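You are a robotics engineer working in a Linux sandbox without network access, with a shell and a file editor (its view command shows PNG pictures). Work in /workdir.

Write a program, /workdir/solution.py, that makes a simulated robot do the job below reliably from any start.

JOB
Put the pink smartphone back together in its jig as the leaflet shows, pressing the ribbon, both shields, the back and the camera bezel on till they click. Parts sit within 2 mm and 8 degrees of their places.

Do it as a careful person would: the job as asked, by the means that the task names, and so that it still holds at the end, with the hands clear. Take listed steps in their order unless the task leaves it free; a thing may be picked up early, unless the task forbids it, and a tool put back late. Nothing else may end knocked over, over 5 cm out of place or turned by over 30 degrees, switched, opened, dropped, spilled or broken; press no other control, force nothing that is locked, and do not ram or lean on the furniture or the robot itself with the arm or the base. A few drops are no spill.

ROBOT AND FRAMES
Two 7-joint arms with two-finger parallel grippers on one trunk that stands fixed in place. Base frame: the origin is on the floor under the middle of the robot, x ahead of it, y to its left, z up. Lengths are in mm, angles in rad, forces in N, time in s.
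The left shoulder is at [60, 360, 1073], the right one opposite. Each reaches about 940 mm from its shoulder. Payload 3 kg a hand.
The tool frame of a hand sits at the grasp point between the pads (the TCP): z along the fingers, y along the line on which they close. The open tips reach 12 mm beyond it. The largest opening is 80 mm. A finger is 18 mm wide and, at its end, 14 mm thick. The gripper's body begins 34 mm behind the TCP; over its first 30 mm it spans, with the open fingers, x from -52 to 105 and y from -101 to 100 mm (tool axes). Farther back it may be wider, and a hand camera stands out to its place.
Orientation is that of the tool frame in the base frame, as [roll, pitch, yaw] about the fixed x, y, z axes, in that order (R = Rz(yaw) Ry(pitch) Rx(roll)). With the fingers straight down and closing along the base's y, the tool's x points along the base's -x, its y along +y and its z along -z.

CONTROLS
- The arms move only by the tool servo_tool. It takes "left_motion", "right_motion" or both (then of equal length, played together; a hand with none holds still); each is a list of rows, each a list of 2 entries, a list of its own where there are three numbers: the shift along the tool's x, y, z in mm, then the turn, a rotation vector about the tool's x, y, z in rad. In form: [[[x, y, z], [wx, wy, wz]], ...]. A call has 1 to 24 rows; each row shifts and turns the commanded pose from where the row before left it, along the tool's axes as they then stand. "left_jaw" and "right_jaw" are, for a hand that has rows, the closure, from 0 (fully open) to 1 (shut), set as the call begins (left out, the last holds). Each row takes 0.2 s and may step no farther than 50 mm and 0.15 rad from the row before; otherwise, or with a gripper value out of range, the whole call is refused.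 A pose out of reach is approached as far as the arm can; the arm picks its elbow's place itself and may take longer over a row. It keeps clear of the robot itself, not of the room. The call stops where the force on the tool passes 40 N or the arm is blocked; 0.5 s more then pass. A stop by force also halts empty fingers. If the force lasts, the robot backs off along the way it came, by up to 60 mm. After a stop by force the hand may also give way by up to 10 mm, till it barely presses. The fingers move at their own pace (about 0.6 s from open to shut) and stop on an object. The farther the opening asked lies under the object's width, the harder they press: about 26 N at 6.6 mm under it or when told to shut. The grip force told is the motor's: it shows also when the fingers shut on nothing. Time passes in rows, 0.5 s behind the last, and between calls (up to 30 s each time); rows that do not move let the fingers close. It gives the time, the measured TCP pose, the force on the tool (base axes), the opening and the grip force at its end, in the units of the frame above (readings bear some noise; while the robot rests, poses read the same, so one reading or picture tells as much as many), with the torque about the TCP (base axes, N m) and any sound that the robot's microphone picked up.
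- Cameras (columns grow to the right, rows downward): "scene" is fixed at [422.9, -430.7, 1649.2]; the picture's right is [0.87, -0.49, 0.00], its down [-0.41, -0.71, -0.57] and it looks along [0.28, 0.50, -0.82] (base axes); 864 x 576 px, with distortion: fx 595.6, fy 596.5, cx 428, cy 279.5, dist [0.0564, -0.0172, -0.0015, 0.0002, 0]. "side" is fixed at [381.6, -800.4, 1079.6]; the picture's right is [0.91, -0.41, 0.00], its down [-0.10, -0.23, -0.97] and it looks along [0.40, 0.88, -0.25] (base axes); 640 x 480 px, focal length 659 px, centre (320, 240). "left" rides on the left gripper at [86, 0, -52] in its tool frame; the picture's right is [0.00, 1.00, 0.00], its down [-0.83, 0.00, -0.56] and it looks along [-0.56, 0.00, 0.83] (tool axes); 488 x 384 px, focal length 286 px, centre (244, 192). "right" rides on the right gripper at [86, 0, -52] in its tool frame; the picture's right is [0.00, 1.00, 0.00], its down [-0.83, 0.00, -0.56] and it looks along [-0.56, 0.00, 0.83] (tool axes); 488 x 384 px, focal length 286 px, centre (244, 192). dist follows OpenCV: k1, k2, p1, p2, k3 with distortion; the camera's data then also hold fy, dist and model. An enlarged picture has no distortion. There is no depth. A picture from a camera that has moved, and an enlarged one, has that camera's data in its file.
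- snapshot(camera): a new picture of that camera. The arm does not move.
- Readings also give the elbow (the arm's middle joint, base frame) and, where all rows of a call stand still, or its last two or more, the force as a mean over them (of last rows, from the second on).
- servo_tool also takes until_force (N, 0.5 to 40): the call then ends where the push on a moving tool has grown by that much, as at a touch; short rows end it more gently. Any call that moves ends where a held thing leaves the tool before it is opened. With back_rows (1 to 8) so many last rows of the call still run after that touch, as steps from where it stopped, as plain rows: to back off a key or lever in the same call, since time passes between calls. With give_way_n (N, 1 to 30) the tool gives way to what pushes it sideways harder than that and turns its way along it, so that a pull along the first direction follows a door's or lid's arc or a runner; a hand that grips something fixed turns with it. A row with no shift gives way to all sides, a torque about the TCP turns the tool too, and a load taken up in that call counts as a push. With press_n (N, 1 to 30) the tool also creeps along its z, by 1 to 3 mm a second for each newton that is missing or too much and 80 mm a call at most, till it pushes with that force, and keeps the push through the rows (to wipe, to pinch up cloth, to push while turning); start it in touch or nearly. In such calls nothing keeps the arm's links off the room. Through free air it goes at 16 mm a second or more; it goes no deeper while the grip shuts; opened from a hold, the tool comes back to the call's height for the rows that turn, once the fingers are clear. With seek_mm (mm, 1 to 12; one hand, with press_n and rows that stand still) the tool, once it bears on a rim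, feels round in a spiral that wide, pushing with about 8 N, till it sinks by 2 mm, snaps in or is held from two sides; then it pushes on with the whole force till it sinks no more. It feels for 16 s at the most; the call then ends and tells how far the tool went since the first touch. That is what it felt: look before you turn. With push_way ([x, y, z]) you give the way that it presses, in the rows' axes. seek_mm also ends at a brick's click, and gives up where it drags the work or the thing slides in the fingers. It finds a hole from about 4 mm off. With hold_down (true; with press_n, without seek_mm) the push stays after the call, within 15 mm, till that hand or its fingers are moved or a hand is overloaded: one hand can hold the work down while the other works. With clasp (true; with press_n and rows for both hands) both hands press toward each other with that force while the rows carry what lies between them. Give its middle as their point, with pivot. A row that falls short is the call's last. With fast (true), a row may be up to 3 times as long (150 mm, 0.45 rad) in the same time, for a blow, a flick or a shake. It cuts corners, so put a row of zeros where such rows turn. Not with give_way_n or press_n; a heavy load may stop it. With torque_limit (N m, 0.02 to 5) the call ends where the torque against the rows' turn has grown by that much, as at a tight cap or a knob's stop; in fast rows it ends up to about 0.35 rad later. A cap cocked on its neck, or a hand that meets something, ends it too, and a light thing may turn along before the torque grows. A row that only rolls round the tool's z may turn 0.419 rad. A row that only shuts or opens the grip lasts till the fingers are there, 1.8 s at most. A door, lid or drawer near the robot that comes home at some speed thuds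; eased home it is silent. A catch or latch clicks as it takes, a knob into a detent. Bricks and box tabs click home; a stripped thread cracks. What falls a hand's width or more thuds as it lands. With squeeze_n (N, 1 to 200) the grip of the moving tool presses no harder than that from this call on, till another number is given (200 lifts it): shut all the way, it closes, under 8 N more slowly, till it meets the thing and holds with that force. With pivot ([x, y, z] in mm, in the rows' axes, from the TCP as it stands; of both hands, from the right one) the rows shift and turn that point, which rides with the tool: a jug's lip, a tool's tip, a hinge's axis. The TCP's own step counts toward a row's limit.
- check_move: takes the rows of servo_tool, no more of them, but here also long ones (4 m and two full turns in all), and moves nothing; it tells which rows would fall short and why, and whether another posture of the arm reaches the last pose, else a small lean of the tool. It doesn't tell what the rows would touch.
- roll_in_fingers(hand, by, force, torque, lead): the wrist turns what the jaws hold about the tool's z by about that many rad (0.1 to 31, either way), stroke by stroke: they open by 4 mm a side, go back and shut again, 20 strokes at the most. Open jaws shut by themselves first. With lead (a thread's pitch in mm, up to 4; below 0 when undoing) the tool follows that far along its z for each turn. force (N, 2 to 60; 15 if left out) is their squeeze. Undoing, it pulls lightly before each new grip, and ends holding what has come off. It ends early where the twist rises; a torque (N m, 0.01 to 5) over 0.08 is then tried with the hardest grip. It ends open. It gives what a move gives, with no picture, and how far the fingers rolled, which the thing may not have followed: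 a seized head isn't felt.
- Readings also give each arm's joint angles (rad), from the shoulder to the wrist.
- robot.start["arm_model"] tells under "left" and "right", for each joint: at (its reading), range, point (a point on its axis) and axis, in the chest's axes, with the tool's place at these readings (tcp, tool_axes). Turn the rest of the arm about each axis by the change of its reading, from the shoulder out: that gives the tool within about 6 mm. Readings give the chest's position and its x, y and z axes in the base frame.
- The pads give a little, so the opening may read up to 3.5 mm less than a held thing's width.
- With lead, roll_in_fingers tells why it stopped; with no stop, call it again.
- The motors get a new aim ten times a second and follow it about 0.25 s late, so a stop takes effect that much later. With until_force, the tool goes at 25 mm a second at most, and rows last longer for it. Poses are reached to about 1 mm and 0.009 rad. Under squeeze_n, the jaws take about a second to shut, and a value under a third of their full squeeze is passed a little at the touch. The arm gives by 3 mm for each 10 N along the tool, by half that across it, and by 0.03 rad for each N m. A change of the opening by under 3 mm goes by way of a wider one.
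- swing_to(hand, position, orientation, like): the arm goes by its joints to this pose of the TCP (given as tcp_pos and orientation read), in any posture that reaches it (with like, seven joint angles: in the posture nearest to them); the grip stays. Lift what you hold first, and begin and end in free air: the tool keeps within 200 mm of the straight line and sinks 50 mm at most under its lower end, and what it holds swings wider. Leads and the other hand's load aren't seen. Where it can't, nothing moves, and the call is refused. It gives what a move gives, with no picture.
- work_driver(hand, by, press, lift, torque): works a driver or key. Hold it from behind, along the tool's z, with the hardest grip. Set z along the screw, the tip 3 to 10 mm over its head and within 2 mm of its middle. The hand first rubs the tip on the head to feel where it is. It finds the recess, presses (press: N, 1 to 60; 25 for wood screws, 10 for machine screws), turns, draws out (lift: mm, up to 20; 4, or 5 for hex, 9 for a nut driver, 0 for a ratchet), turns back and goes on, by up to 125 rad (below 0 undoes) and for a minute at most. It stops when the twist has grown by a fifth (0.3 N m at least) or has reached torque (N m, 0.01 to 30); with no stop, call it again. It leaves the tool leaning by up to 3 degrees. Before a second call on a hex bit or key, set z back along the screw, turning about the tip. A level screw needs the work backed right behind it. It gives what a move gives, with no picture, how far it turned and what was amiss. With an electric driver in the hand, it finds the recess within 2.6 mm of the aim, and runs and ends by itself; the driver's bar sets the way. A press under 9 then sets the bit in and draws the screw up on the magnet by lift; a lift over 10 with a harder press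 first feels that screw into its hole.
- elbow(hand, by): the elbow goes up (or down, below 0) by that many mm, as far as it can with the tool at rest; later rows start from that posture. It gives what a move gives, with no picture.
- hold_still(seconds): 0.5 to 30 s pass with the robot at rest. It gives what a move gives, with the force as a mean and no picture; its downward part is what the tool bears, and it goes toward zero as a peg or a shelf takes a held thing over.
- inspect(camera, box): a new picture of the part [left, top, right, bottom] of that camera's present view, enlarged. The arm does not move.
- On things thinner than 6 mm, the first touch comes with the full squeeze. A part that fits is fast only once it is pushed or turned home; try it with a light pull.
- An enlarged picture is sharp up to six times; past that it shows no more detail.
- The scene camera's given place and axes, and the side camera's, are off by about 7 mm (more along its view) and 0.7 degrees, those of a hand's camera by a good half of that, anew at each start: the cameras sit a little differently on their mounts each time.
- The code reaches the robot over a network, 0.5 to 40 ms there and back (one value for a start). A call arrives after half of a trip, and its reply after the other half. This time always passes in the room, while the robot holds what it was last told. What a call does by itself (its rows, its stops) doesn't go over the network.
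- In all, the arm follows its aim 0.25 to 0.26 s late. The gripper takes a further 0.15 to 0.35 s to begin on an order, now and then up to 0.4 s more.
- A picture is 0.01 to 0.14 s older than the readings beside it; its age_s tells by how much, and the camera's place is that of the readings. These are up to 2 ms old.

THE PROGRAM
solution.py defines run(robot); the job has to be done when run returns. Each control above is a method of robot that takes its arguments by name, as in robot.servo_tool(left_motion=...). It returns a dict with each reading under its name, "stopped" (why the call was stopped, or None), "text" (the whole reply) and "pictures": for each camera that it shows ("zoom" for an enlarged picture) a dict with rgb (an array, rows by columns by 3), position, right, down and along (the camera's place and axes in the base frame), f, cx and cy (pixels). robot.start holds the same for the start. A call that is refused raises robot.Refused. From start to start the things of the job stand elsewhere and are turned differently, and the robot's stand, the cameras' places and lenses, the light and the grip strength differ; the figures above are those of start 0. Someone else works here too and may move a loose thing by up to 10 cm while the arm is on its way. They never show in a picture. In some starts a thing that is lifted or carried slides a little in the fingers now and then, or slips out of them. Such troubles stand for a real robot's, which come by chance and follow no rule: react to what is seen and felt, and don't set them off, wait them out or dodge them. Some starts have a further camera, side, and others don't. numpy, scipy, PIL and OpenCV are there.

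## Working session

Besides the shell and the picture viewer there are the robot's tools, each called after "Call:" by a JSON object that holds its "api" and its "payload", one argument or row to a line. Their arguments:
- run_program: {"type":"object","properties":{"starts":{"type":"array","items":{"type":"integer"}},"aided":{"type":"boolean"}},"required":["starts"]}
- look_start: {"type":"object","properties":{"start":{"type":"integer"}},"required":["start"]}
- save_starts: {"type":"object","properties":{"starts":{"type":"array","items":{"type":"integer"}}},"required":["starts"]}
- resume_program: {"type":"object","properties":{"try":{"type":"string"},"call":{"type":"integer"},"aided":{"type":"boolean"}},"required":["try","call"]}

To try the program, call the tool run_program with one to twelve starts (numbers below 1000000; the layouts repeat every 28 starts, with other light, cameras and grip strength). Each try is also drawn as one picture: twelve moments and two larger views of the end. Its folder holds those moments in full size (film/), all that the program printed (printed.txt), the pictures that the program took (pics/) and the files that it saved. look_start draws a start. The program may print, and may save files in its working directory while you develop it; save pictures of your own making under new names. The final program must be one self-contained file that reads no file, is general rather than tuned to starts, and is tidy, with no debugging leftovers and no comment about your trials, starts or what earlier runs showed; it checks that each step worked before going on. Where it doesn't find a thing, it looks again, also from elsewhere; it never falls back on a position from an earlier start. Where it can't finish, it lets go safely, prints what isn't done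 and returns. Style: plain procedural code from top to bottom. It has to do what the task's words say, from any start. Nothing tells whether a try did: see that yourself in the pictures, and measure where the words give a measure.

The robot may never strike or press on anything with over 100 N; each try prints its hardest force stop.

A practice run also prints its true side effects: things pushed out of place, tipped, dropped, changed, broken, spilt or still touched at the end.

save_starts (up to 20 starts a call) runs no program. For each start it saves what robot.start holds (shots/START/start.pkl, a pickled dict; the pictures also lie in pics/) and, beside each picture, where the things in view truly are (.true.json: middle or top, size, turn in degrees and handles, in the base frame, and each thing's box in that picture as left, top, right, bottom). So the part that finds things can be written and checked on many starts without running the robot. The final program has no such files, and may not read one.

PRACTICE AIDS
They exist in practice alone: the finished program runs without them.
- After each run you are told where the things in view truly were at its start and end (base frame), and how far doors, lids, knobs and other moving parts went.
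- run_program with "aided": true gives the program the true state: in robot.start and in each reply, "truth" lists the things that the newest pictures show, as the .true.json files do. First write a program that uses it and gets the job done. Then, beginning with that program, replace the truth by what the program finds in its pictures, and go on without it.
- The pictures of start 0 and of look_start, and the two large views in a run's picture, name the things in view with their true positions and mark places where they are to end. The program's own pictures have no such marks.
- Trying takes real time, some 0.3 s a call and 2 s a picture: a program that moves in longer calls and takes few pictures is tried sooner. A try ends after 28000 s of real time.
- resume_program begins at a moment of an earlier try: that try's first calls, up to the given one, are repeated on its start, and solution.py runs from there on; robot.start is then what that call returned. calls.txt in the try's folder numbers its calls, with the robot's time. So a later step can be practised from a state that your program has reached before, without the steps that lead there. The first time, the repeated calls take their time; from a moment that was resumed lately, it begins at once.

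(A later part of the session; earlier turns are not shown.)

```bash
cd /workdir && ls && ls runs | tail -8 && cat src/core.py
```

```text
an1.py
an2.py
an3.py
an4.py
an5.py
an6.py
ba.py
ba2.py
ba3.py
cal12.npy
cal12.py
cal12b.py
cal12n.npy
cal8.npy
lay.py
lib0.py
mont.py
o1.py
o2.py
off.py
pics
pm.py
pm2.py
runs
shots
solution.py
src
start0
t1.py
t2.py
t3.py
t4.py
t5.py
v
014_start1
015_start1
016_start1
017_start1
018_start1
019_start1
020_start1
021_start1
import cv2
import numpy as np
from scipy.optimize import least_squares
from scipy.spatial.transform import Rotation

# ---------------------------------------------------------------- what the things look like
# A thing's frame: origin in the middle of its underside (the chassis: of its deck), x towards the
# phone's top, z up. An outline is (x, y, length, width, foot z, top z, contrast, corner radius);
# width 0 means a circle. Contrast is 1 where the inside is darker, -1 where lighter, 0 if either.
POCKETS = {'silver camera': (57, 21, 12.6, 12.6), 'gold camera': (42, 21, 10.6, 10.6),
           'earpiece': (60.5, -1, 7.6, 14.6), 'black camera': (60, -20, 8.6, 8.6),
           'logic board': (37.5, -8, 30.6, 40.6), 'battery': (-12, 0, 62.6, 56.6),
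           'socket board': (-56, 2, 16.6, 26.6), 'loudspeaker': (-55.5, -20.5, 17.6, 14.6),
           'coin motor': (-56, 23, 10.6, 0)}
OUTLINES = {
    'chassis': [(*p, 0, 0, 1, 1.2) for p in POCKETS.values()] + [
        (37.5, -7.9, 16, 23.6, -2, -2, -1, 1.5), (-11.95, 14.56, 47.6, 9.1, -2, -2, -1, 1.5),
        (-11.95, -14.72, 47.6, 9.1, -2, -2, -1, 1.5), (0, 0, 135.05, 63.05, 0, .8, -2, 9)],
    'logic board': [(0, 0, 30, 40, .3, 1.1, 0, 1.5), (-11.05, 8, 4.5, 9.5, 2.15, 2.15, -1, .6),
                    (-11.05, 8, 1.5, 7.45, 2.3, 2.3, 1, .4), (5, -8, 15.7, 19.7, 2.15, 2.25, 0, 1),
                    (7, 11, 11, 11, 1.55, 1.8, 0, 1), (-9.6, -10, 6.8, 11.7, 1.95, 1.95, 0, 1)],
    'socket board': [(0, 0, 15.9, 25.9, .1, 1.05, 0, 1.2), (4.5, -2, 4.45, 9.45, 2.15, 2.15, -1, .6),
                     (4.5, -2, 1.5, 7.45, 2.3, 2.3, 1, .4), (-3, 8, 2.7, 3.7, 1.95, 1.95, 0, .7)],
    'loudspeaker': [(0, 0, 16.8, 13.8, .45, 2.95, 1, 1.5), (0, 0, 12.95, 9.7, 3.7, 3.7, -1, 1)],
    'silver camera': [(0, 0, 11.8, 11.8, .8, 3.7, 0, 1.2), (0, 0, 9.47, 0, 4.4, 5.2, 1, 0),
                      (0, 0, 6.55, 0, 5.15, 5.15, 1, 0)],
    'gold camera': [(0, 0, 9.8, 9.8, .8, 3.7, 0, 1.2), (0, 0, 7.48, 0, 4.4, 5.2, 1, 0),
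                    (0, 0, 5.16, 0, 5.15, 5.15, 1, 0)],
    'black camera': [(0, 0, 7.8, 7.8, .2, 2.5, 1, 1.2), (0, 0, 3.83, 0, 3.87, 3.87, 1, 0)],
    'earpiece': [(0, 0, 6.8, 13.8, .4, 2.5, 0, 1.2), (0, 0, 4.15, 10.5, 3.2, 3.2, 0, .8)],
    'coin motor': [(0, 0, 9.8, 0, .2, 3.1, 0, 0), (0, 0, 7.17, 0, 3.35, 3.35, 0, 0)],
    'bezel': [(0, 0, 30, 16, 2.66, 2.66, 1, 4.6), (7.3, 0, 9.1, 0, 2.72, 2.72, -1, 0),
              (-7.3, 0, 9.1, 0, 2.72, 2.72, -1, 0)],
    'battery': [(0, 0, 62, 56, 3.3, 3.4, 0, 2), (-21.2, -11.55, 8.75, 23.05, 3.62, 3.62, -1, 1)],
    'ribbon': [(0, 0, 85.2, 10, .1, .1, 0, 9), (39.1, 0, 6.9, 9.9, -.9, -.9, 0, 1), (-39.1, 0, 6.9, 9.9, -.9, -.9, 0, 1)],
    'upper shield': [(0, 0, 44.9, 44, 2.85, 2.95, 0, 6.5), (-7, 0, 22, 34, 3, 3, 1, 1), (17.05, 7, 3, 12, 3, 3, 0, .6)],
    'lower shield': [(0, 0, 20, 60, 2.7, 3, 0, 6), (0, -20.5, 12, 10, 3.3, 3.3, -1, 1),
                     (-6, 7.7, 3.05, 32, 3.25, 3.25, -1, 1.4)],
    'back': [(0, 0, 138, 66, 4.2, 5, 0, 11), (49.9, 21.1, 28.2, 14.2, 4.8, 4.8, 0, 3.5)]}

MOUNT = np.array([[0, -.8271, -.562, 86.3], [1, 0, 0, 0], [0, -.562, .8271, -51.9], [0, 0, 0, 1]])
STILL = [[0, 0, 0], [0, 0, 0]]
now = {'reading': None, 'camera': {'left': MOUNT, 'right': MOUNT}, 'gaps': {'left': [], 'right': []}}


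# ---------------------------------------------------------------- frames
def frame(shift=(0, 0, 0), turn=(0, 0, 0)):
    T = np.eye(4)
    T[:3, :3], T[:3, 3] = Rotation.from_rotvec(turn).as_matrix(), shift
    return T


def level(x, y, z, yaw=0.0):
    return frame((x, y, z), (0, 0, yaw))


def apart(A, B):
    """Shift and rotation vector that lead from frame A to frame B, in A's axes."""
    D = np.linalg.inv(A) @ B
    return np.r_[D[:3, 3], Rotation.from_matrix(D[:3, :3]).as_rotvec()]


def carry(T, points):
    return np.asarray(points, float) @ T[:3, :3].T + T[:3, 3]


def yaw_of(T):
    return np.arctan2(T[1, 0], T[0, 0])


def raised(T, height):
    return frame((0, 0, height)) @ T


def leaning(lean):
    """Tool frame with the fingers down, leaning along +x, and the camera on that side."""
    return frame(turn=(0, -lean, 0)) @ np.diag([1., -1, -1, 1])


# ---------------------------------------------------------------- moving
def tool(hand):
    T, reading = np.eye(4), now['reading']
    T[:3, :3] = Rotation.from_euler('xyz', reading[hand + '_orientation']).as_matrix()
    T[:3, 3] = reading[hand + '_tcp_pos']
    return T


def rows_between(A, B, step, turn=0.12):
    d = apart(A, B)
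    count = max(1, int(np.ceil(max(np.linalg.norm(d[:3]) / step, np.linalg.norm(d[3:]) / turn))))
    return [[Rotation.from_rotvec(-d[3:] * i / count).apply(d[:3] / count).tolist(), (d[3:] / count).tolist()]
            for i in range(count)]


def play(robot, hand, rows, jaw=None, **options):
    if jaw is not None:
        options[hand + '_jaw'] = float(np.clip(1 - jaw / 80, 0, 1))
    for i in range(0, len(rows), 24):
        now['reading'] = robot.servo_tool(**{hand + '_motion': rows[i:i + 24]}, **options)
        if now['reading']['stopped']:
            break
    return now['reading']


def move(robot, hand, *poses, step=40, **options):
    rows, at = [], tool(hand)
    for pose in poses:
        rows, at = rows + rows_between(at, pose, step), pose
    return play(robot, hand, rows + [STILL], **options)


# ---------------------------------------------------------------- seeing
def shoot(robot, hand, point, span):
    """An enlarged picture of the hand's camera, about span mm high round the point."""
    d = carry(np.linalg.inv(tool(hand) @ now['camera'][hand]), point)
    half = np.clip(143 * span / d[2], 32, 192) * np.array([488 / 384, 1])
    middle = np.clip([244, 192] + 286 * d[:2] / d[2], half, [488, 384] - half)
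    box = [int(round(v)) for v in (*(middle - half), *(middle + half))]
    picture = robot.inspect(camera=hand, box=box)['pictures']['zoom']
    given = np.eye(4)
    given[:3, :3] = Rotation.from_matrix(np.array([picture[k] for k in ('right', 'down', 'along')]).T).as_matrix()
    given[:3, 3] = picture['position']
    # The camera's place is a second reading of the hand: average the two, less their steady difference.
    pose, second = tool(hand), given @ np.linalg.inv(MOUNT)
    gaps = now['gaps'][hand]
    gaps.append(np.r_[second[:3, 3] - pose[:3, 3], Rotation.from_matrix(second[:3, :3] @ pose[:3, :3].T).as_rotvec()])
    d = (gaps[-1] - np.mean(gaps[-30:], 0)) / 2
    pose[:3, :3], pose[:3, 3] = Rotation.from_rotvec(d[3:]).as_matrix() @ pose[:3, :3], pose[:3, 3] + d[:3]
    gap = now['reading'][hand + '_grip_width'] / 2 - .6
    fingers = [(pose @ frame(turn=(0, 0, side)), low, high) for side in (0, np.pi) for low, high in
               (((-9.6, gap, -9), (9.6, gap + 16, 12.3)), ((-13, gap, -60), (13, gap + 26, -8)))]
    return {'image': cv2.GaussianBlur(picture['rgb'].astype('f4'), (0, 0), .9), 'tool': pose, 'screens': fingers,
            'eye': pose @ now['camera'][hand], 'f': picture['f'], 'c': np.array([picture['cx'], picture['cy']]) - .5}


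def project(view, points):
    d = (points - view['eye'][:3, 3]) @ view['eye'][:3, :3]
    return view['c'] + view['f'] * d[..., :2] / np.maximum(d[..., 2:], 1)


def on_plane(view, pixels, z):
    pixels = np.asarray(pixels, float)
    rays = np.concatenate([(pixels - view['c']) / view['f'], np.ones_like(pixels[..., :1])], -1) @ view['eye'][:3, :3].T
    return view['eye'][:3, 3] + rays * (z - view['eye'][2, 3]) / rays[..., 2:]


def sample(image, pixels):
    pixels = pixels.astype('f4')
    return cv2.remap(image, pixels[..., 0], pixels[..., 1], cv2.INTER_LINEAR, borderMode=cv2.BORDER_REPLICATE)


def screened(view, points):
    """Which points lie behind one of the view's screens, each a box (frame, low corner, high corner)."""
    hidden = np.zeros(len(points), bool)
    for T, low, high in view['screens']:
        back = np.linalg.inv(T)
        eye = carry(back, view['eye'][:3, 3])
        a, b = ((np.array(corner) - eye) / (carry(back, points) - eye + 1e-9) for corner in (low, high))
        enter, leave = np.minimum(a, b).max(1), np.maximum(a, b).min(1)
        hidden |= (enter < leave) & (enter < 1) & (leave > 0)
    return hidden


def contour(view, outlines, T, margin=6):
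    """Points along the outlines as the view sees them: own coordinates, pixels, normals, contrast."""
    found = []
    for x, y, length, width, foot, top, contrast, corner in outlines:
        if width == 0:
            for a in np.arange(36) * np.pi / 18:
                found.append((x + length / 2 * np.cos(a), y + length / 2 * np.sin(a), foot, top, np.cos(a), np.sin(a), contrast))
            continue
        for nx, ny, side in ((1, 0, width), (-1, 0, width), (0, 1, length), (0, -1, length)):
            run = side - 2 * corner
            for t in np.linspace(-run / 2, run / 2, int(2.5 * np.sqrt(run)) + 1) if run > 0 else ():
                found.append((x + nx * length / 2 + t * ny, y + ny * width / 2 + t * nx, foot, top, nx, ny, contrast))
    found = np.array(found)
    facing = ((carry(np.linalg.inv(T), view['eye'][:3, 3])[:2] - found[:, :2]) * found[:, 4:6]).sum(1) > 0
    points = np.c_[found[:, :2], np.where(facing, found[:, 2], found[:, 3])]
    pixels = project(view, carry(T, points))
    along = project(view, carry(T, points + .1 * np.c_[-found[:, 5], found[:, 4], 0 * facing])) - pixels
    normals = along[:, ::-1] * [-1, 1] / np.linalg.norm(along, axis=1, keepdims=True)
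    inside = ((pixels > margin) & (pixels < np.array(view['image'].shape[1::-1]) - 1 - margin)).all(1)
    inside &= ~screened(view, carry(T, points))
    return points[inside], pixels[inside], normals[inside], found[inside, 6]


def steps(profile, contrast):
    lighter, greener = profile.sum(-1) / np.sqrt(3), (profile[..., 1] - profile[..., 0]) / np.sqrt(2)
    return np.where(contrast == 0, np.linalg.norm(profile, axis=-1),
                    np.sign(contrast) * np.where(abs(contrast) == 1, lighter, greener))


def edges(view, pixels, normals, contrast, reach):
    """The strongest edge across each contour point: its offset in pixels and its strength."""
    s = np.arange(-reach - 1.5, reach + 1.6, .5)
    line = pixels[:, None] + s[:, None] * normals[:, None]
    across = (normals[:, ::-1] * [1, -1])[:, None]
    profile = sum(sample(view['image'], line + k * across) for k in (-2, -1, 0, 1, 2)) / 5
    g = steps(profile[:, 4:] - profile[:, :-4], contrast[:, None]) / 2
    a, b, c = g[:, :-2], g[:, 1:-1], g[:, 2:]
    peaks = np.where((b >= a) & (b >= c), b, 0)
    i, k = np.arange(len(g)), np.argmax(peaks * (1 - .5 * (s[3:-3] / reach) ** 2), 1)
    fine = .25 * (a - c)[i, k] / np.minimum((a - 2 * b + c)[i, k], -1e-6)
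    return s[3:-3][k] + np.clip(fine, -.5, .5), peaks[i, k]


def search(view, outlines, T, shift, turn):
    """The level pose within shift mm and turn rad of T at which the outlines best lie on edges."""
    scale = view['f'] / np.linalg.norm(view['eye'][:3, 3] - T[:3, 3])
    small = cv2.GaussianBlur(view['image'], (0, 0), 1.3)[::2, ::2]
    gy, gx = np.gradient(small, axis=(0, 1))
    reach, maps = int(shift * scale / 2) + 1, {}
    for k in range(16):
        g = gx * np.cos(k * np.pi / 8) + gy * np.sin(k * np.pi / 8)
        sideways = np.linalg.norm(gy * np.cos(k * np.pi / 8) - gx * np.sin(k * np.pi / 8), axis=2)
        for contrast in {abs(o[6]) for o in outlines}:
            strength = np.maximum(steps(g, np.array(contrast)) - sideways, 0)
            maps[contrast, k] = np.pad(strength / (strength + 12), reach + 1).astype('f4')
    size = max(np.hypot(abs(o[0]) + o[2] / 2, abs(o[1]) + o[3] / 2) for o in outlines)
    count = int(np.ceil(turn * min(size * scale, 250) / 3))
    best = (-1, T)
    for angle in np.linspace(-turn, turn, 2 * count + 1):
        turned = T @ level(0, 0, 0, angle)
        _, pixels, normals, contrast = contour(view, outlines, turned)
        normals = normals * np.where(contrast < 0, -1, 1)[:, None]
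        bins = np.round(np.arctan2(normals[:, 1], normals[:, 0]) * 8 / np.pi).astype(int) % 16
        total = np.zeros((2 * reach + 1, 2 * reach + 1), 'f4')
        for (u, v), k, c in zip(np.round(pixels / 2).astype(int) + 1, bins, contrast):
            total += maps[abs(c), k][v:v + 2 * reach + 1, u:u + 2 * reach + 1]
        _, score, _, where = cv2.minMaxLoc(total / max(len(pixels), 1))
        if score > best[0] and len(pixels):
            middle = pixels.mean(0)
            ends = on_plane(view, [middle, middle + 2 * (np.array(where) - reach)], T[2, 3])
            best = (score, frame(ends[1] - ends[0]) @ turned)
    return best[1]


def refine(view, outlines, T, spread, reaches=(6, 4, 2.5, 2)):
    """Fit the pose to the edges, kept near T by spread (mm and rad). Also the share of edges that fit."""
    spread, d, share = np.array(spread, float), np.zeros(6), 0.0
    for reach in reaches:
        points, pixels, normals, contrast = contour(view, outlines, T @ frame(d[:3], d[3:]))
        if len(points) < 12:
            return T, 0.0
        offset, strength = edges(view, pixels, normals, contrast, reach)
        nudged = d + np.diag([1e-3] * 3 + [1e-5] * 3)
        J = np.array([((project(view, carry(T @ frame(e[:3], e[3:]), points)) - pixels) * normals).sum(1) / (e - d).sum()
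                      for e in nudged]).T
        change, clear = np.zeros(6), np.clip((strength - 1.5) / 6, 0, 1)
        for _ in range(6):
            w = clear / (1 + ((offset - J @ change) / (reach / 4)) ** 2) / 1.5 ** 2
            change = np.linalg.solve(J.T @ (J * w[:, None]) + np.diag(spread ** -2), J.T @ (w * offset) - d / spread ** 2)
        d = d + change
        share = np.mean((abs(offset - J @ change) < 1.2) & (strength > 3))
    return T @ frame(d[:3], d[3:]), share


LYING = (5, 5, .08, .001, .001, .2)


def locate(view, outlines, T, shift=3.0, turn=.06, spread=LYING):
    return refine(view, outlines, search(view, outlines, T, shift, turn), spread)


def look_from(robot, hand, point, yaw, lean, distance):
    """Put the hand where its camera looks straight at the point."""
    eye = level(0, 0, 0, yaw) @ leaning(lean) @ now['camera'][hand]
    eye[:3, 3] = np.asarray(point) - distance * eye[:3, 2]
    return move(robot, hand, eye @ np.linalg.inv(now['camera'][hand]))


def calibrate(robot, hand, chassis, postures):
    """Find how the hand's camera really sits, and the chassis, from several views of the chassis."""
    views, seen = [], []
    for yaw, lean in postures:
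        look_from(robot, hand, chassis[:3, 3], yaw, lean, 160)
        view = shoot(robot, hand, chassis[:3, 3], 135)
        pose = search(view, OUTLINES['chassis'], chassis, 22, .06)
        pose, _ = refine(view, OUTLINES['chassis'], pose, (20, 20, 20, .03, .03, .1), (12, 10, 8, 6))
        pose, share = refine(view, OUTLINES['chassis'], pose, (20, 20, 20, .03, .03, .1), (4, 3, 2, 2))
        note('cal', view, OUTLINES['chassis'], pose, share)
        if share > .6:
            views.append(view)
            seen.append(np.linalg.inv(view['eye']) @ pose)

    def misfit(x):
        camera, thing = MOUNT @ frame(x[:3], x[3:6]), level(*x[6:])
        return np.concatenate([apart(thing, v['tool'] @ camera @ s) / [.13, .13, .1, .0012, .0012, .0008]
                               for v, s in zip(views, seen)] + [x[:6] / [5, 5, 5, .008, .008, .008]])

    fit = least_squares(misfit, np.r_[np.zeros(6), chassis[:3, 3], yaw_of(chassis)], x_scale='jac', loss='soft_l1', f_scale=2)
    now['camera'][hand] = MOUNT @ frame(fit.x[:3], fit.x[3:6])
    say('calibrated', hand, now['camera'][hand][:3, 3] - MOUNT[:3, 3], fit.x[3:6] * 1000, fit.x[6:], np.sqrt(np.mean(fit.fun ** 2)))
    return level(*fit.x[6:])
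```

```bash
cd /workdir && cat src/dev.py src/st1.py src/e1.py src/e5.py src/e6.py src/e7.py; cat off.py mont.py lay.py
```

```text
import pickle, time
np.set_printoptions(precision=2, suppress=True, linewidth=200)
COUNT = [0]
def say(*a):
    print('%5.0f' % now['reading']['time_s'], *[np.round(x, 2) if isinstance(x, (float, np.floating, np.ndarray)) else x for x in a], flush=True)
def note(name, view, outlines=None, T=None, share=0, more=()):
    im = np.clip(view['image'][..., ::-1], 0, 255).astype('u1').copy()
    raw = im.copy()
    for k, (o, t) in enumerate(([(outlines, T)] if outlines else []) + list(more)):
        for p in contour(view, o, t)[1]:
            cv2.circle(im, tuple(np.round(p * 16).astype(int)), 10, ((0, 255, 0), (0, 0, 255), (255, 255, 0))[k % 3], -1, cv2.LINE_AA, 4)
    im = im[::-1, ::-1].copy(); cv2.putText(im, '%.2f' % share, (440, 378), 0, .5, (0, 255, 255), 1)
    n = 'n%03d_%s' % (COUNT[0], name.replace(' ', '')); COUNT[0] += 1
    cv2.imwrite(n + '.jpg', im)
    pickle.dump((dict(view, image=cv2.imencode('.png', raw)[1]), T, more), open(n + '.pkl', 'wb'))
def show(d):
    return np.r_[d[:3], np.degrees(d[3:])]
TRUE = {'logic board': 'blue logic board', 'socket board': 'green socket board', 'loudspeaker': 'loudspeaker module', 'silver camera': 'large silver camera', 'gold camera': 'gold wide camera', 'black camera': 'small black camera', 'earpiece': 'red earpiece', 'coin motor': 'coin motor', 'bezel': 'camera bezel', 'battery': 'silver flat battery', 'ribbon': 'orange ribbon strip', 'upper shield': 'steel upper shield', 'lower shield': 'black lower shield', 'back': 'pink back shell', 'chassis': 'pink phone chassis'}
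def truth(reading, name, z):
    t = [t for t in reading['truth'] if t['name'] == TRUE[name]][0]
    return level(t['centre'][0], t['centre'][1], z, np.radians(t['yaw'] + 90))
CAML = np.array([[0.008191536531562954, -0.8266908780389821, -0.5625419992288477, 82.67265007444793], [0.9999622056884502, 0.008410964557011428, 0.0022006521557247504, -1.005959303005742], [0.0029122617544697148, -0.5625387650637957, 0.8267285325498165, -44.202013358042194], [0.0, 0.0, 0.0, 1.0]])
def resume(robot):
    now['reading'] = robot.start if 'left_tcp_pos' in robot.start else robot.hold_still(seconds=.5)
    now['camera']['left'] = CAML
    now['camera']['right'] = frame((-2.85, -1.5, -.25)) @ MOUNT @ frame(turn=(-.002, .0048, -.0005))
    now['gaps']['left'] = [np.array([-.2, -.7, .2, -.0007, 0, 0])] * 10
    now['gaps']['right'] = [np.array([0, -.35, -.05, -.0007, 0, 0])] * 10
    return level(668.97, -18.79, 759.1, -.0032)
AT = {'logic board': (755.9, 283), 'socket board': (755.5, 219), 'loudspeaker': (755, 165), 'silver camera': (694, 289), 'gold camera': (693.6, 231), 'black camera': (693.3, 173), 'earpiece': (638, 289.5), 'coin motor': (637.7, 231.5), 'bezel': (637, 173.6),
      'battery': (810.7, -158.3), 'ribbon': (795.4, -234), 'upper shield': (716.8, -156.4), 'lower shield': (673.6, -219.5), 'back': (760, -317.3)}

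TALL = {'logic board': 2.3, 'socket board': 3, 'loudspeaker': 3.7, 'silver camera': 5.2, 'gold camera': 5.2, 'black camera': 3.9, 'earpiece': 3.2, 'coin motor': 3.4, 'bezel': 2.8, 'battery': 3.6, 'ribbon': .3, 'upper shield': 3, 'lower shield': 3.3, 'back': 5}
now['placed'] = {}
def size(name):
    o = OUTLINES[name][0]; return o[2], o[3] or o[2]
def body(name, T):
    L, W = size(name); return (T, (-L / 2 - .1, -W / 2 - .1, 0), (L / 2 + .1, W / 2 + .1, TALL[name] - .3))
def grip_pose(T, lean, depth, along=0):
    # lowest finger corner at height depth over the part's underside
    return T @ level(along + (9 * np.cos(lean) - 12 * np.sin(lean)) * .55, 0, depth + 12 * np.cos(lean) + 9 * np.sin(lean)) @ leaning(lean)
def settle(robot, hand, goal, H, half, tol, ztol, tries=25, shake=1.5):
    """Nudge till the frame H in the hand reads within tol of goal."""
    for k in range(tries):
        e = apart(tool(hand) @ H, goal)
        miss = max(abs(e[0]) + abs(e[5]) * half[1], abs(e[1]) + abs(e[5]) * half[0])
        if miss < tol + .008 * k and abs(e[2]) < ztol and np.abs(e[3:]).max() < .012: return k
        e[3:] *= np.abs(e[3:]) > .0052
        e[:3] *= np.where(np.abs(e[:3]) > 1.2, .9, .6)
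        to = tool(hand) @ H @ frame(e[:3], e[3:]) @ np.linalg.inv(H)
        if k % 2 and tol < .5: move(robot, hand, raised(to, shake), to)
        else: move(robot, hand, to, step=2)
    return tries
def phone(view, C, held=(), spread=(.3, .3, .08, .001, .001, .003), shift=0):
    v = dict(view, screens=view['screens'] + [body(n, C @ T) for n, T in now['placed'].items()] + list(held))
    if shift: C = search(v, OUTLINES['chassis'], C, shift, .03)
    C, sh = refine(v, OUTLINES['chassis'], C, spread, (4, 3, 2, 2))
    return C, sh, v
def pick(robot, h, name, lean, depth, squeeze=8, along=0):
    L, W = size(name); O = OUTLINES[name]; span = max(L, W * .8) + 10
    T = level(*AT[name], 753.1, -.005 if h == 'left' else -.02)
    G = grip_pose(T, lean, depth, along)
    move(robot, h, raised(tool(h), 25), raised(G, 40), raised(G, 22), jaw=min(80, W + 14), squeeze_n=squeeze)
    v = shoot(robot, h, T[:3, 3], span + 6); T, sh = locate(v, O, T, 6); note('see' + name, v, O, T, sh)
    if name == 'coin motor': T = level(*T[:3, 3])
    G = grip_pose(T, lean, depth, along)
    move(robot, h, raised(G, 2), step=5); n = settle(robot, h, G, np.eye(4), (0, 0), .6, .55); e0 = show(apart(T, T @ np.linalg.inv(G) @ tool(h))); e0 = tool(h)[:3, 3] - G[:3, 3]
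    r = play(robot, h, [STILL] * 7, jaw=W - 2.5, squeeze_n=squeeze)
    v = shoot(robot, h, T[:3, 3], span)
    d = apart(G, v['tool']); T1 = T.copy(); T1[:3, :3] = level(0, 0, 0, yaw_of(v['tool'])) [:3, :3]; T1 = T1 @ frame((0, apart(T1, v['tool'])[1], 0))
    T2, sh = locate(v, O, T1, 1.5, 0, (1, .15, .08, .002, .002, .002)); note('shut' + name, v, O, T2, sh)
    H = np.linalg.inv(v['tool']) @ T2
    say('pick', name, n, e0, 'w', r[h + '_grip_width'], r[h + '_grasp_force'], 'moved', show(apart(T, T2)), 'Hy', H[1, 3], sh)
    move(robot, h, raised(tool(h), 20), step=5)
    return H
HELD = (.3, .15, .05, .002, .01, .002)
def lowest(G):
    return carry(G, [(x, 0, 12) for x in (-9, 9)])[:, 2].min()
def place(robot, h, name, H, C, goal, floor=.8, off=(0, 0), tol=.2, rest=2):
    L, W = size(name); O = OUTLINES[name]; span = max(L, W * .8) + 30
    G = C @ goal @ np.linalg.inv(H)
    move(robot, h, raised(G, 40), raised(G, 20))
    v = shoot(robot, h, carry(C, (goal[0, 3] * .6, 0, 0)), 80); C, sh, v = phone(v, C, [body(name, v['tool'] @ H)], LYING, 3); note('ch' + name, v, OUTLINES['chassis'], C, sh)
    drop = max(rest, C[2, 3] + floor - lowest(G)) + .85
    move(robot, h, raised(C @ goal @ np.linalg.inv(H), drop + 3), step=5)
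    for k in range(4):
        aim = C @ frame((*off, drop)) @ goal
        n = settle(robot, h, aim, H, (L / 2, W / 2), tol, .65)
        v = shoot(robot, h, (tool(h) @ H)[:3, 3], span)
        T, s1 = locate(v, O, v['tool'] @ H, 1, 0, HELD); C2, s2, v2 = phone(v, C, [body(name, T)])
        note('hover' + name, v, O, T, s1); note('hoverc' + name, v2, OUTLINES['chassis'], C2, s2)
        e = apart(C2 @ goal, T)
        say(' hover', n, show(e), 'slip', show(apart(v['tool'] @ H, T))[[0, 1, 4]], 'dC', show(apart(C, C2))[[0, 1, 2, 5]], s1, s2, now['reading'][h + '_wrist_force'][2])
        if np.abs(e[:2] - off).max() < tol + .08: break
        H = np.linalg.inv(v['tool']) @ T; C = C2
    r = play(robot, h, [STILL] * 4, jaw=min(80, W + 4))
    move(robot, h, raised(tool(h), 25), step=5)
    check(robot, h, name, C, goal)
    return C
def check(robot, h, name, C, goal):
    L, W = size(name); O = OUTLINES[name]; span = max(L, W * .8) + 30
    v = shoot(robot, h, (C @ goal)[:3, 3], span)
    C, s2, v2 = phone(v, C, [body(name, C @ goal)])
    T, s1 = locate(v, O, C @ goal, 4, .1, (2, 2, .02, .002, .002, .1)); T3, s3 = refine(v, O, T, (2, 2, .7, .1, .1, .1)); note('after' + name, v, O, T, s1)
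    say(' AFTER', name, show(apart(C @ goal, T))[[0, 1, 5]], s1, 'free', show(apart(C @ goal, T3)), s3, s2)
    now['placed'][name] = goal
    return T
def stylus(P, lean):
    """Tool frame with the lowest edge of the shut fingers at P's origin."""
    return P @ leaning(lean) @ frame((9, 0, -12))
def extra(r):
    return {k: v for k, v in r.items() if k not in KEYS and v is not None}, r['stopped']
KEYS = ['stopped', 'text', 'time_s', 'chest position', 'chest axes', 'pictures', 'truth'] + [h + k for h in ('left', 'right') for k in ('_tcp_pos', '_orientation', '_wrist_force', '_wrist_torque', '_grip_width', '_grasp_force', '_joint angles', '_elbow', " joints allow a turn about the tool's z of")]
def press(robot, h, C, u, v, z, forces, lean=.25, flat=False):
    G = C @ level(u, v, z + 12) @ leaning(0) if flat else stylus(C @ level(u, v, z), lean)
    move(robot, h, raised(tool(h), 5), raised(G, 12), jaw=0); move(robot, h, raised(G, 3), step=3)
    for f in forces:
        r = play(robot, h, [STILL] * 6, press_n=f, push_way=(tool(h)[:3, :3].T @ [0, 0, -1]).tolist())
        say('press', u, v, f, 'at', tool(h)[:3, 3] - G[:3, 3], r[h + '_wrist_force'], extra(r))
    r = move(robot, h, raised(tool(h), 12), step=5); say('up', tool(h)[:3, 3] - G[:3, 3], extra(r))

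def flip(robot, hand):
    s = 1 if hand == 'left' else -1
    for k in (0, 1, 2):
        move(robot, hand, level(500, s * 300, 1000, np.pi - s * k * np.pi / 2 * .999) @ leaning(0))
def run(robot):
    now['reading'] = robot.start
    C = level(765, -20, 759)
    flip(robot, 'right'); flip(robot, 'left')
    h = 'left'
    move(robot, h, level(650, 100, 900) @ leaning(.3))
    C = calibrate(robot, h, C, [(0, .75), (.7, .2), (0, .1), (-.7, .3), (-1.3, .2), (-.4, .55)])
    # pull the jig
    G = C @ level(-15, 0, 9, 0) @ leaning(.35)
    move(robot, h, raised(G, 25), jaw=80)
    v = shoot(robot, h, G[:3, 3], 110); C, sh = locate(v, OUTLINES['chassis'], C); note('pre', v, OUTLINES['chassis'], C, sh)
    G = C @ level(-15, 0, 9, 0) @ leaning(.35)
    r = move(robot, h, G, step=5, until_force=5); say('down', show(apart(G, tool(h))), r['stopped'])
    r = play(robot, h, [STILL] * 7, jaw=0, squeeze_n=12); say('shut', r[h + '_grip_width'], r[h + '_grasp_force'], r[h + '_wrist_force'])
    v = shoot(robot, h, G[:3, 3], 110); note('grip', v, OUTLINES['chassis'], C)
    for k in range(2):
        r = move(robot, h, frame((-50, 0, 0)) @ tool(h), step=8); say('pull', tool(h)[:3, 3], r['stopped'], r[h + '_wrist_force'], r[h + '_grip_width'])
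    r = play(robot, h, [STILL] * 4, jaw=80)
    move(robot, h, raised(tool(h), 30), step=10)
    C = frame((-100, 0, 0)) @ C
    v = shoot(robot, h, C[:3, 3], 110); C2, sh = locate(v, OUTLINES['chassis'], C, 8); note('post', v, OUTLINES['chassis'], C2, sh); say('chassis', show(apart(C, C2)), sh)
    print(repr(now['camera']['left'].tolist()), C2.tolist())
def run(robot):
    C = resume(robot); h = 'left'
    for name, depth, off in (('logic board', -.4, (0, .5)), ('gold camera', 1.5, (.5, 0)), ('silver camera', 1.5, (0, -.5)), ('earpiece', .7, (-.5, 0)), ('black camera', .7, (0, .5)), ('socket board', -.4, (.5, 0)), ('loudspeaker', 1, (0, .5)), ('coin motor', .7, (.5, 0))):
        H = pick(robot, h, name, .25, depth)
        C = place(robot, h, name, H, C, level(*POCKETS[name][:2], -2), off=off, tol=.15)
    move(robot, h, raised(tool(h), 40), level(520, 300, 900) @ leaning(.25))
    h = 'right'; move(robot, h, level(650, -250, 850) @ leaning(.25)); name = 'battery'
    H = pick(robot, h, name, .25, .7, 10)
    C = place(robot, h, name, H, C, level(*POCKETS[name][:2], -2))
    print(C.tolist())
def run(robot):
    resume(robot); h = 'right'; C = level(669.02, -19.05, 759.15, -.004)
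    for n in POCKETS: now['placed'][n] = level(*POCKETS[n][:2], -2)
    name = 'gold camera'; goal = now['placed'].pop(name)
    G = stylus(C @ level(42, 21, 4.5), .25)
    move(robot, h, raised(G, 15), jaw=0); move(robot, h, raised(G, 3), step=3)
    r = move(robot, h, raised(G, -3), step=1, until_force=2); say('touch', apart(G, tool(h))[:3], r[h + '_wrist_force'], r['stopped'])
    R = tool(h)[:3, :3]
    r = play(robot, h, [[(R.T @ [-.5, -.2, 0]).tolist(), [0, 0, 0]]] * 4 + [STILL], press_n=2, push_way=(R.T @ [0, 0, -1]).tolist()); say('drag', tool(h)[:3, 3] - G[:3, 3], r[h + '_wrist_force'], r['stopped'], extra(r))
    move(robot, h, raised(G, 25), step=5, jaw=30)
    check(robot, h, name, C, goal)
    name = 'ribbon'; goal = level(-12.5, 0, 1.7)
    H = pick(robot, h, name, .1, -1)
    C = place(robot, h, name, H, C, goal, floor=1.6, tol=.3, rest=0)
    for u in (26.5, -51.5):
        for f in (5, 12, 25):
            press(robot, h, C, u, 0, .8, f)
    move(robot, h, raised(C @ goal @ np.linalg.inv(H), 25), jaw=60)
    check(robot, h, name, C, goal)
    print(C.tolist())
def run(robot):
    resume(robot); h = 'right'; C = level(669.6, -19.25, 759.15, -.004)
    for n in POCKETS: now['placed'][n] = level(*POCKETS[n][:2], -2)
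    name = 'ribbon'; goal = level(-12.5, 0, 1.7)
    def see(tag):
        for yaw in (0,):
            look_from(robot, h, (C @ goal)[:3, 3], yaw, .55, 135)
            v = shoot(robot, h, (C @ goal)[:3, 3], 100); C2, sh, _ = phone(v, C, (), LYING, 3)
            T, s = locate(v, OUTLINES[name], C2 @ goal, 3, .05, (2, 2, 2, .01, .1, .1)); note(tag, v, OUTLINES[name], T, s); say(tag, C2[:3, 3], show(apart(C2 @ goal, T)), s)
    see('before')
    press(robot, h, C, 26.5, 0, 1.3, (2, 5, 8, 12, 20, 30)); see('one')
    press(robot, h, C, -51.5, 0, 1.3, (2, 5, 8, 12, 20, 30)); see('two')
    press(robot, h, C, -12.5, 0, 2, (2, 5, 12, 30)); see('mid')
exec(open('/workdir/src/core.py').read()); exec(open('/workdir/src/dev.py').read()); exec(open('/workdir/src/st1.py').read())
def ld(f):
    v,T,more=pickle.load(open(f,'rb')); v['image']=cv2.imdecode(v['image'],1)[...,::-1].astype('f4').copy(); return v,T
import cv2,numpy as np,sys,glob,os
# mont.py out cols files...
def M(fs,w,o,size=None):
    a=[cv2.imread(f) for f in fs]
    h,wd=a[0].shape[:2]
    if size: wd,h=size
    b=[]
    for f,i in zip(fs,a):
        i=cv2.resize(i,(wd,h),interpolation=cv2.INTER_AREA); cv2.putText(i,os.path.basename(f)[:-4],(4,14),0,0.5,(0,255,255),1); b.append(i)
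    b+= [b[0]*0]*(-len(b)%w)
    cv2.imwrite('/workdir/v/'+o+'.png',np.vstack([np.hstack(b[i:i+w]) for i in range(0,len(b),w)]))
if __name__=='__main__':
    sz=os.environ.get('SZ')
    M(sys.argv[3:],int(sys.argv[2]),sys.argv[1],tuple(map(int,sz.split('x'))) if sz else None)
import pickle,json,glob,cv2,numpy as np
def proj(p,X):
    d=X-p['position']; z=d@p['along']; x=(d@p['right'])/z; y=(d@p['down'])/z
    if 'dist' in p and p.get('model')=='radial':
        k1,k2,p1,p2,k3=p['dist']; r=x*x+y*y; s=1+k1*r+k2*r*r+k3*r**3
        x,y=x*s+2*p1*x*y+p2*(r+2*x*x),y*s+p1*(r+2*y*y)+2*p2*x*y
    return (p['cx']+p['f']*x).astype('f4'),(p['cy']+p.get('fy',p['f'])*y).astype('f4')
def ortho(p,z=758):
    x,y=np.meshgrid(np.arange(1150,500,-1.),np.arange(650,-650,-1.),indexing='ij')
    u,v=proj(p,np.stack([x,y,x*0+z],-1)); return cv2.remap(p['rgb'],u,v,cv2.INTER_LINEAR)
if __name__=='__main__':
  out={}
  for i in range(28):
    s=pickle.load(open(f'shots/{i}/start.pkl','rb'))
    T={}
    for f in glob.glob(f'shots/{i}/pics/*.true.json'):
        for t in json.load(open(f))['things']: T[t['name']]=t
    best=(0,)
    for c in ['scene','side','left','right']:
        o=ortho(s['pictures'][c])
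        if i==0 and c=='scene': tm=o[335-70:335+70,570-35:570+35].copy()
        m=cv2.matchTemplate(o,tm,cv2.TM_CCOEFF_NORMED); _,v,_,l=cv2.minMaxLoc(m)
        if v>best[0]: best=(round(v,2),1150-l[1]-70,650-l[0]-35,c)
    print(i,best,T.get('pink phone chassis',{}).get('centre'),s['pictures']['scene'].get('model'),s['pictures']['left']['f'],s['pictures']['right']['f'])
```

```bash
cd /workdir && ls runs/021_start1 runs/021_start1/* | head -60; cat runs/021_start1/printed.txt; SZ=488x384 python3 mont.py a 2 runs/021_start1/n*.jpg
```

```text
runs/021_start1/calls.txt
runs/021_start1/film.png
runs/021_start1/n000_before.jpg
runs/021_start1/n000_before.pkl
runs/021_start1/n001_one.jpg
runs/021_start1/n001_one.pkl
runs/021_start1/n002_two.jpg
runs/021_start1/n002_two.pkl
runs/021_start1/n003_mid.jpg
runs/021_start1/n003_mid.pkl
runs/021_start1/printed.txt
runs/021_start1/solution.py

runs/021_start1:
calls.txt
film
film.png
n000_before.jpg
n000_before.pkl
n001_one.jpg
n001_one.pkl
n002_two.jpg
n002_two.pkl
n003_mid.jpg
n003_mid.pkl
pics
printed.txt
solution.py

runs/021_start1/film:
00_468s.png
01_468s.png
02_492s.png
03_492s.png
04_492s.png
05_519s.png
06_519s.png
07_547s.png
08_547s.png
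09_547s.png
10_551s.png
11_551s.png

runs/021_start1/pics:
490_zoom.json
490_zoom.png
502_zoom.json
502_zoom.png
513_zoom.json
513_zoom.png
523_zoom.json
523_zoom.png
  508 before [669.37 -19.3  759.15] [ 0.7   0.1   2.06 -0.03  2.64 -0.18] 0.99
  513 press 26.5 0 2 at [0.45 0.98 0.4 ] [1.0, 0.4, 3.1] ({'left_mean force': [0.03, -0.11, -0.25], 'right_mean force': [-0.29, 0.19, 1.47]}, None)
  514 press 26.5 0 5 at [0.55 1.08 0.3 ] [-0.8, -0.7, 4.6] ({'left_mean force': [0.01, -0.02, -0.15], 'right_mean force': [-0.58, -0.22, 4.53]}, None)
  516 press 26.5 0 8 at [0.65 1.18 0.3 ] [-1.6, -0.9, 7.3] ({'left_mean force': [0.08, 0.07, -0.11], 'right_mean force': [-1.64, -1.12, 7.52]}, None)
  518 press 26.5 0 12 at [0.75 1.38 0.1 ] [-0.5, 0.2, 11.6] ({'left_mean force': [0.3, -0.03, 0.03], 'right_mean force': [-2.07, -0.93, 11.53]}, None)
  520 press 26.5 0 20 at [ 0.85  1.38 -0.1 ] [-4.5, -3.4, 20.5] ({'left_mean force': [-0.07, -0.04, 0.01], 'right_mean force': [-4.75, -2.26, 18.91]}, None)
  521 press 26.5 0 30 at [ 1.25  1.48 -0.  ] [-9.1, -4.6, 29.0] ({'left_mean force': [0.04, -0.1, 0.12], 'right_mean force': [-9.02, -4.81, 28.68], 'heard': 'snap'}, None)
  522 up [1.65 1.78 0.4 ] ({'heard': 'pop'}, None)
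  524 one [668.67 -19.51 759.16] [-3.48  3.46 -0.22  0.03  1.3  -2.92] 0.54
  529 press -51.5 0 2 at [0.15 1.17 1.9 ] [-0.1, 0.9, 1.9] ({'left_mean force': [0.12, -0.13, -0.16], 'right_mean force': [-0.06, -0.04, 1.86]}, None)
  530 press -51.5 0 5 at [0.15 1.07 1.7 ] [-0.6, 0.3, 4.4] ({'left_mean force': [-0.08, 0.07, 0.0], 'right_mean force': [-0.44, -0.37, 4.35]}, None)
  532 press -51.5 0 8 at [0.65 1.47 1.4 ] [-0.9, 0.0, 8.1] ({'left_mean force': [0.01, -0.03, -0.11], 'right_mean force': [-1.09, -0.8, 7.66]}, None)
  534 press -51.5 0 12 at [0.55 1.47 1.1 ] [-0.4, -0.3, 13.6] ({'left_mean force': [-0.15, -0.18, 0.16], 'right_mean force': [-0.43, -0.66, 11.28]}, None)
  535 press -51.5 0 20 at [0.75 0.97 1.6 ] [-1.8, -1.2, 4.0] ({'left_mean force': [0.46, -0.06, -0.65], 'right_mean force': [-2.05, -1.29, 17.32], 'stops so far': '1, the hardest at 40 N', 'stopped in row 4 (right hand)': 'the force on the tool passed its limit at 40 N (the readings are from after the stop); the commanded pose is now the measured one'}, 'stopped in row 4 (right hand): the force on the tool passed its limit at 40 N (the readings are from after the stop); the commanded pose is now the measured one')
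  536 press -51.5 0 30 at [1.55 1.37 1.6 ] [-2.0, -1.1, 5.6] ({'left_mean force': [-0.45, 0.14, 0.06], 'right_mean force': [-4.83, -3.61, 16.03], 'stops so far': '2, the hardest at 40 N', 'stopped in row 4 (right hand)': 'the force on the tool passed its limit at 40 N (the readings are from after the stop); the commanded pose is now the measured one'}, 'stopped in row 4 (right hand): the force on the tool passed its limit at 40 N (the readings are from after the stop); the commanded pose is now the measured one')
  537 up [ 2.15  1.77 12.2 ] ({'stops so far': '2, the hardest at 40 N'}, None)
  539 two [669.07 -19.41 759.16] [-3.35 -1.68 -0.09 -0.05  2.28  2.36] 0.49
  543 press -12.5 0 2 at [ 0.55 -0.08  2.4 ] [-0.6, 0.6, 2.7] ({'left_mean force': [-0.17, 0.03, 0.16], 'right_mean force': [-0.43, -0.52, 1.83], 'stops so far': '2, the hardest at 40 N'}, None)
  545 press -12.5 0 5 at [ 0.55 -0.08  2.3 ] [0.0, 0.0, 3.5] ({'left_mean force': [0.09, -0.12, -0.1], 'right_mean force': [-0.33, -0.39, 4.19], 'stops so far': '2, the hardest at 40 N'}, None)
  547 press -12.5 0 12 at [1.15 0.02 1.8 ] [-2.5, -1.7, 11.2] ({'left_mean force': [-0.02, -0.13, 0.08], 'right_mean force': [-2.22, -1.21, 10.66], 'stops so far': '2, the hardest at 40 N'}, None)
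  548 press -12.5 0 30 at [1.85 0.82 1.2 ] [-6.1, -4.8, 28.4] ({'left_mean force': [0.01, 0.02, -0.19], 'right_mean force': [-5.86, -4.96, 26.65], 'stops so far': '2, the hardest at 40 N'}, None)
  550 up [1.85 0.52 1.8 ] ({'stops so far': '2, the hardest at 40 N'}, None)
  551 mid [668.61 -19.71 759.15] [-3.41 -0.99 -0.07 -0.02  1.48  2.81] 0.51
```

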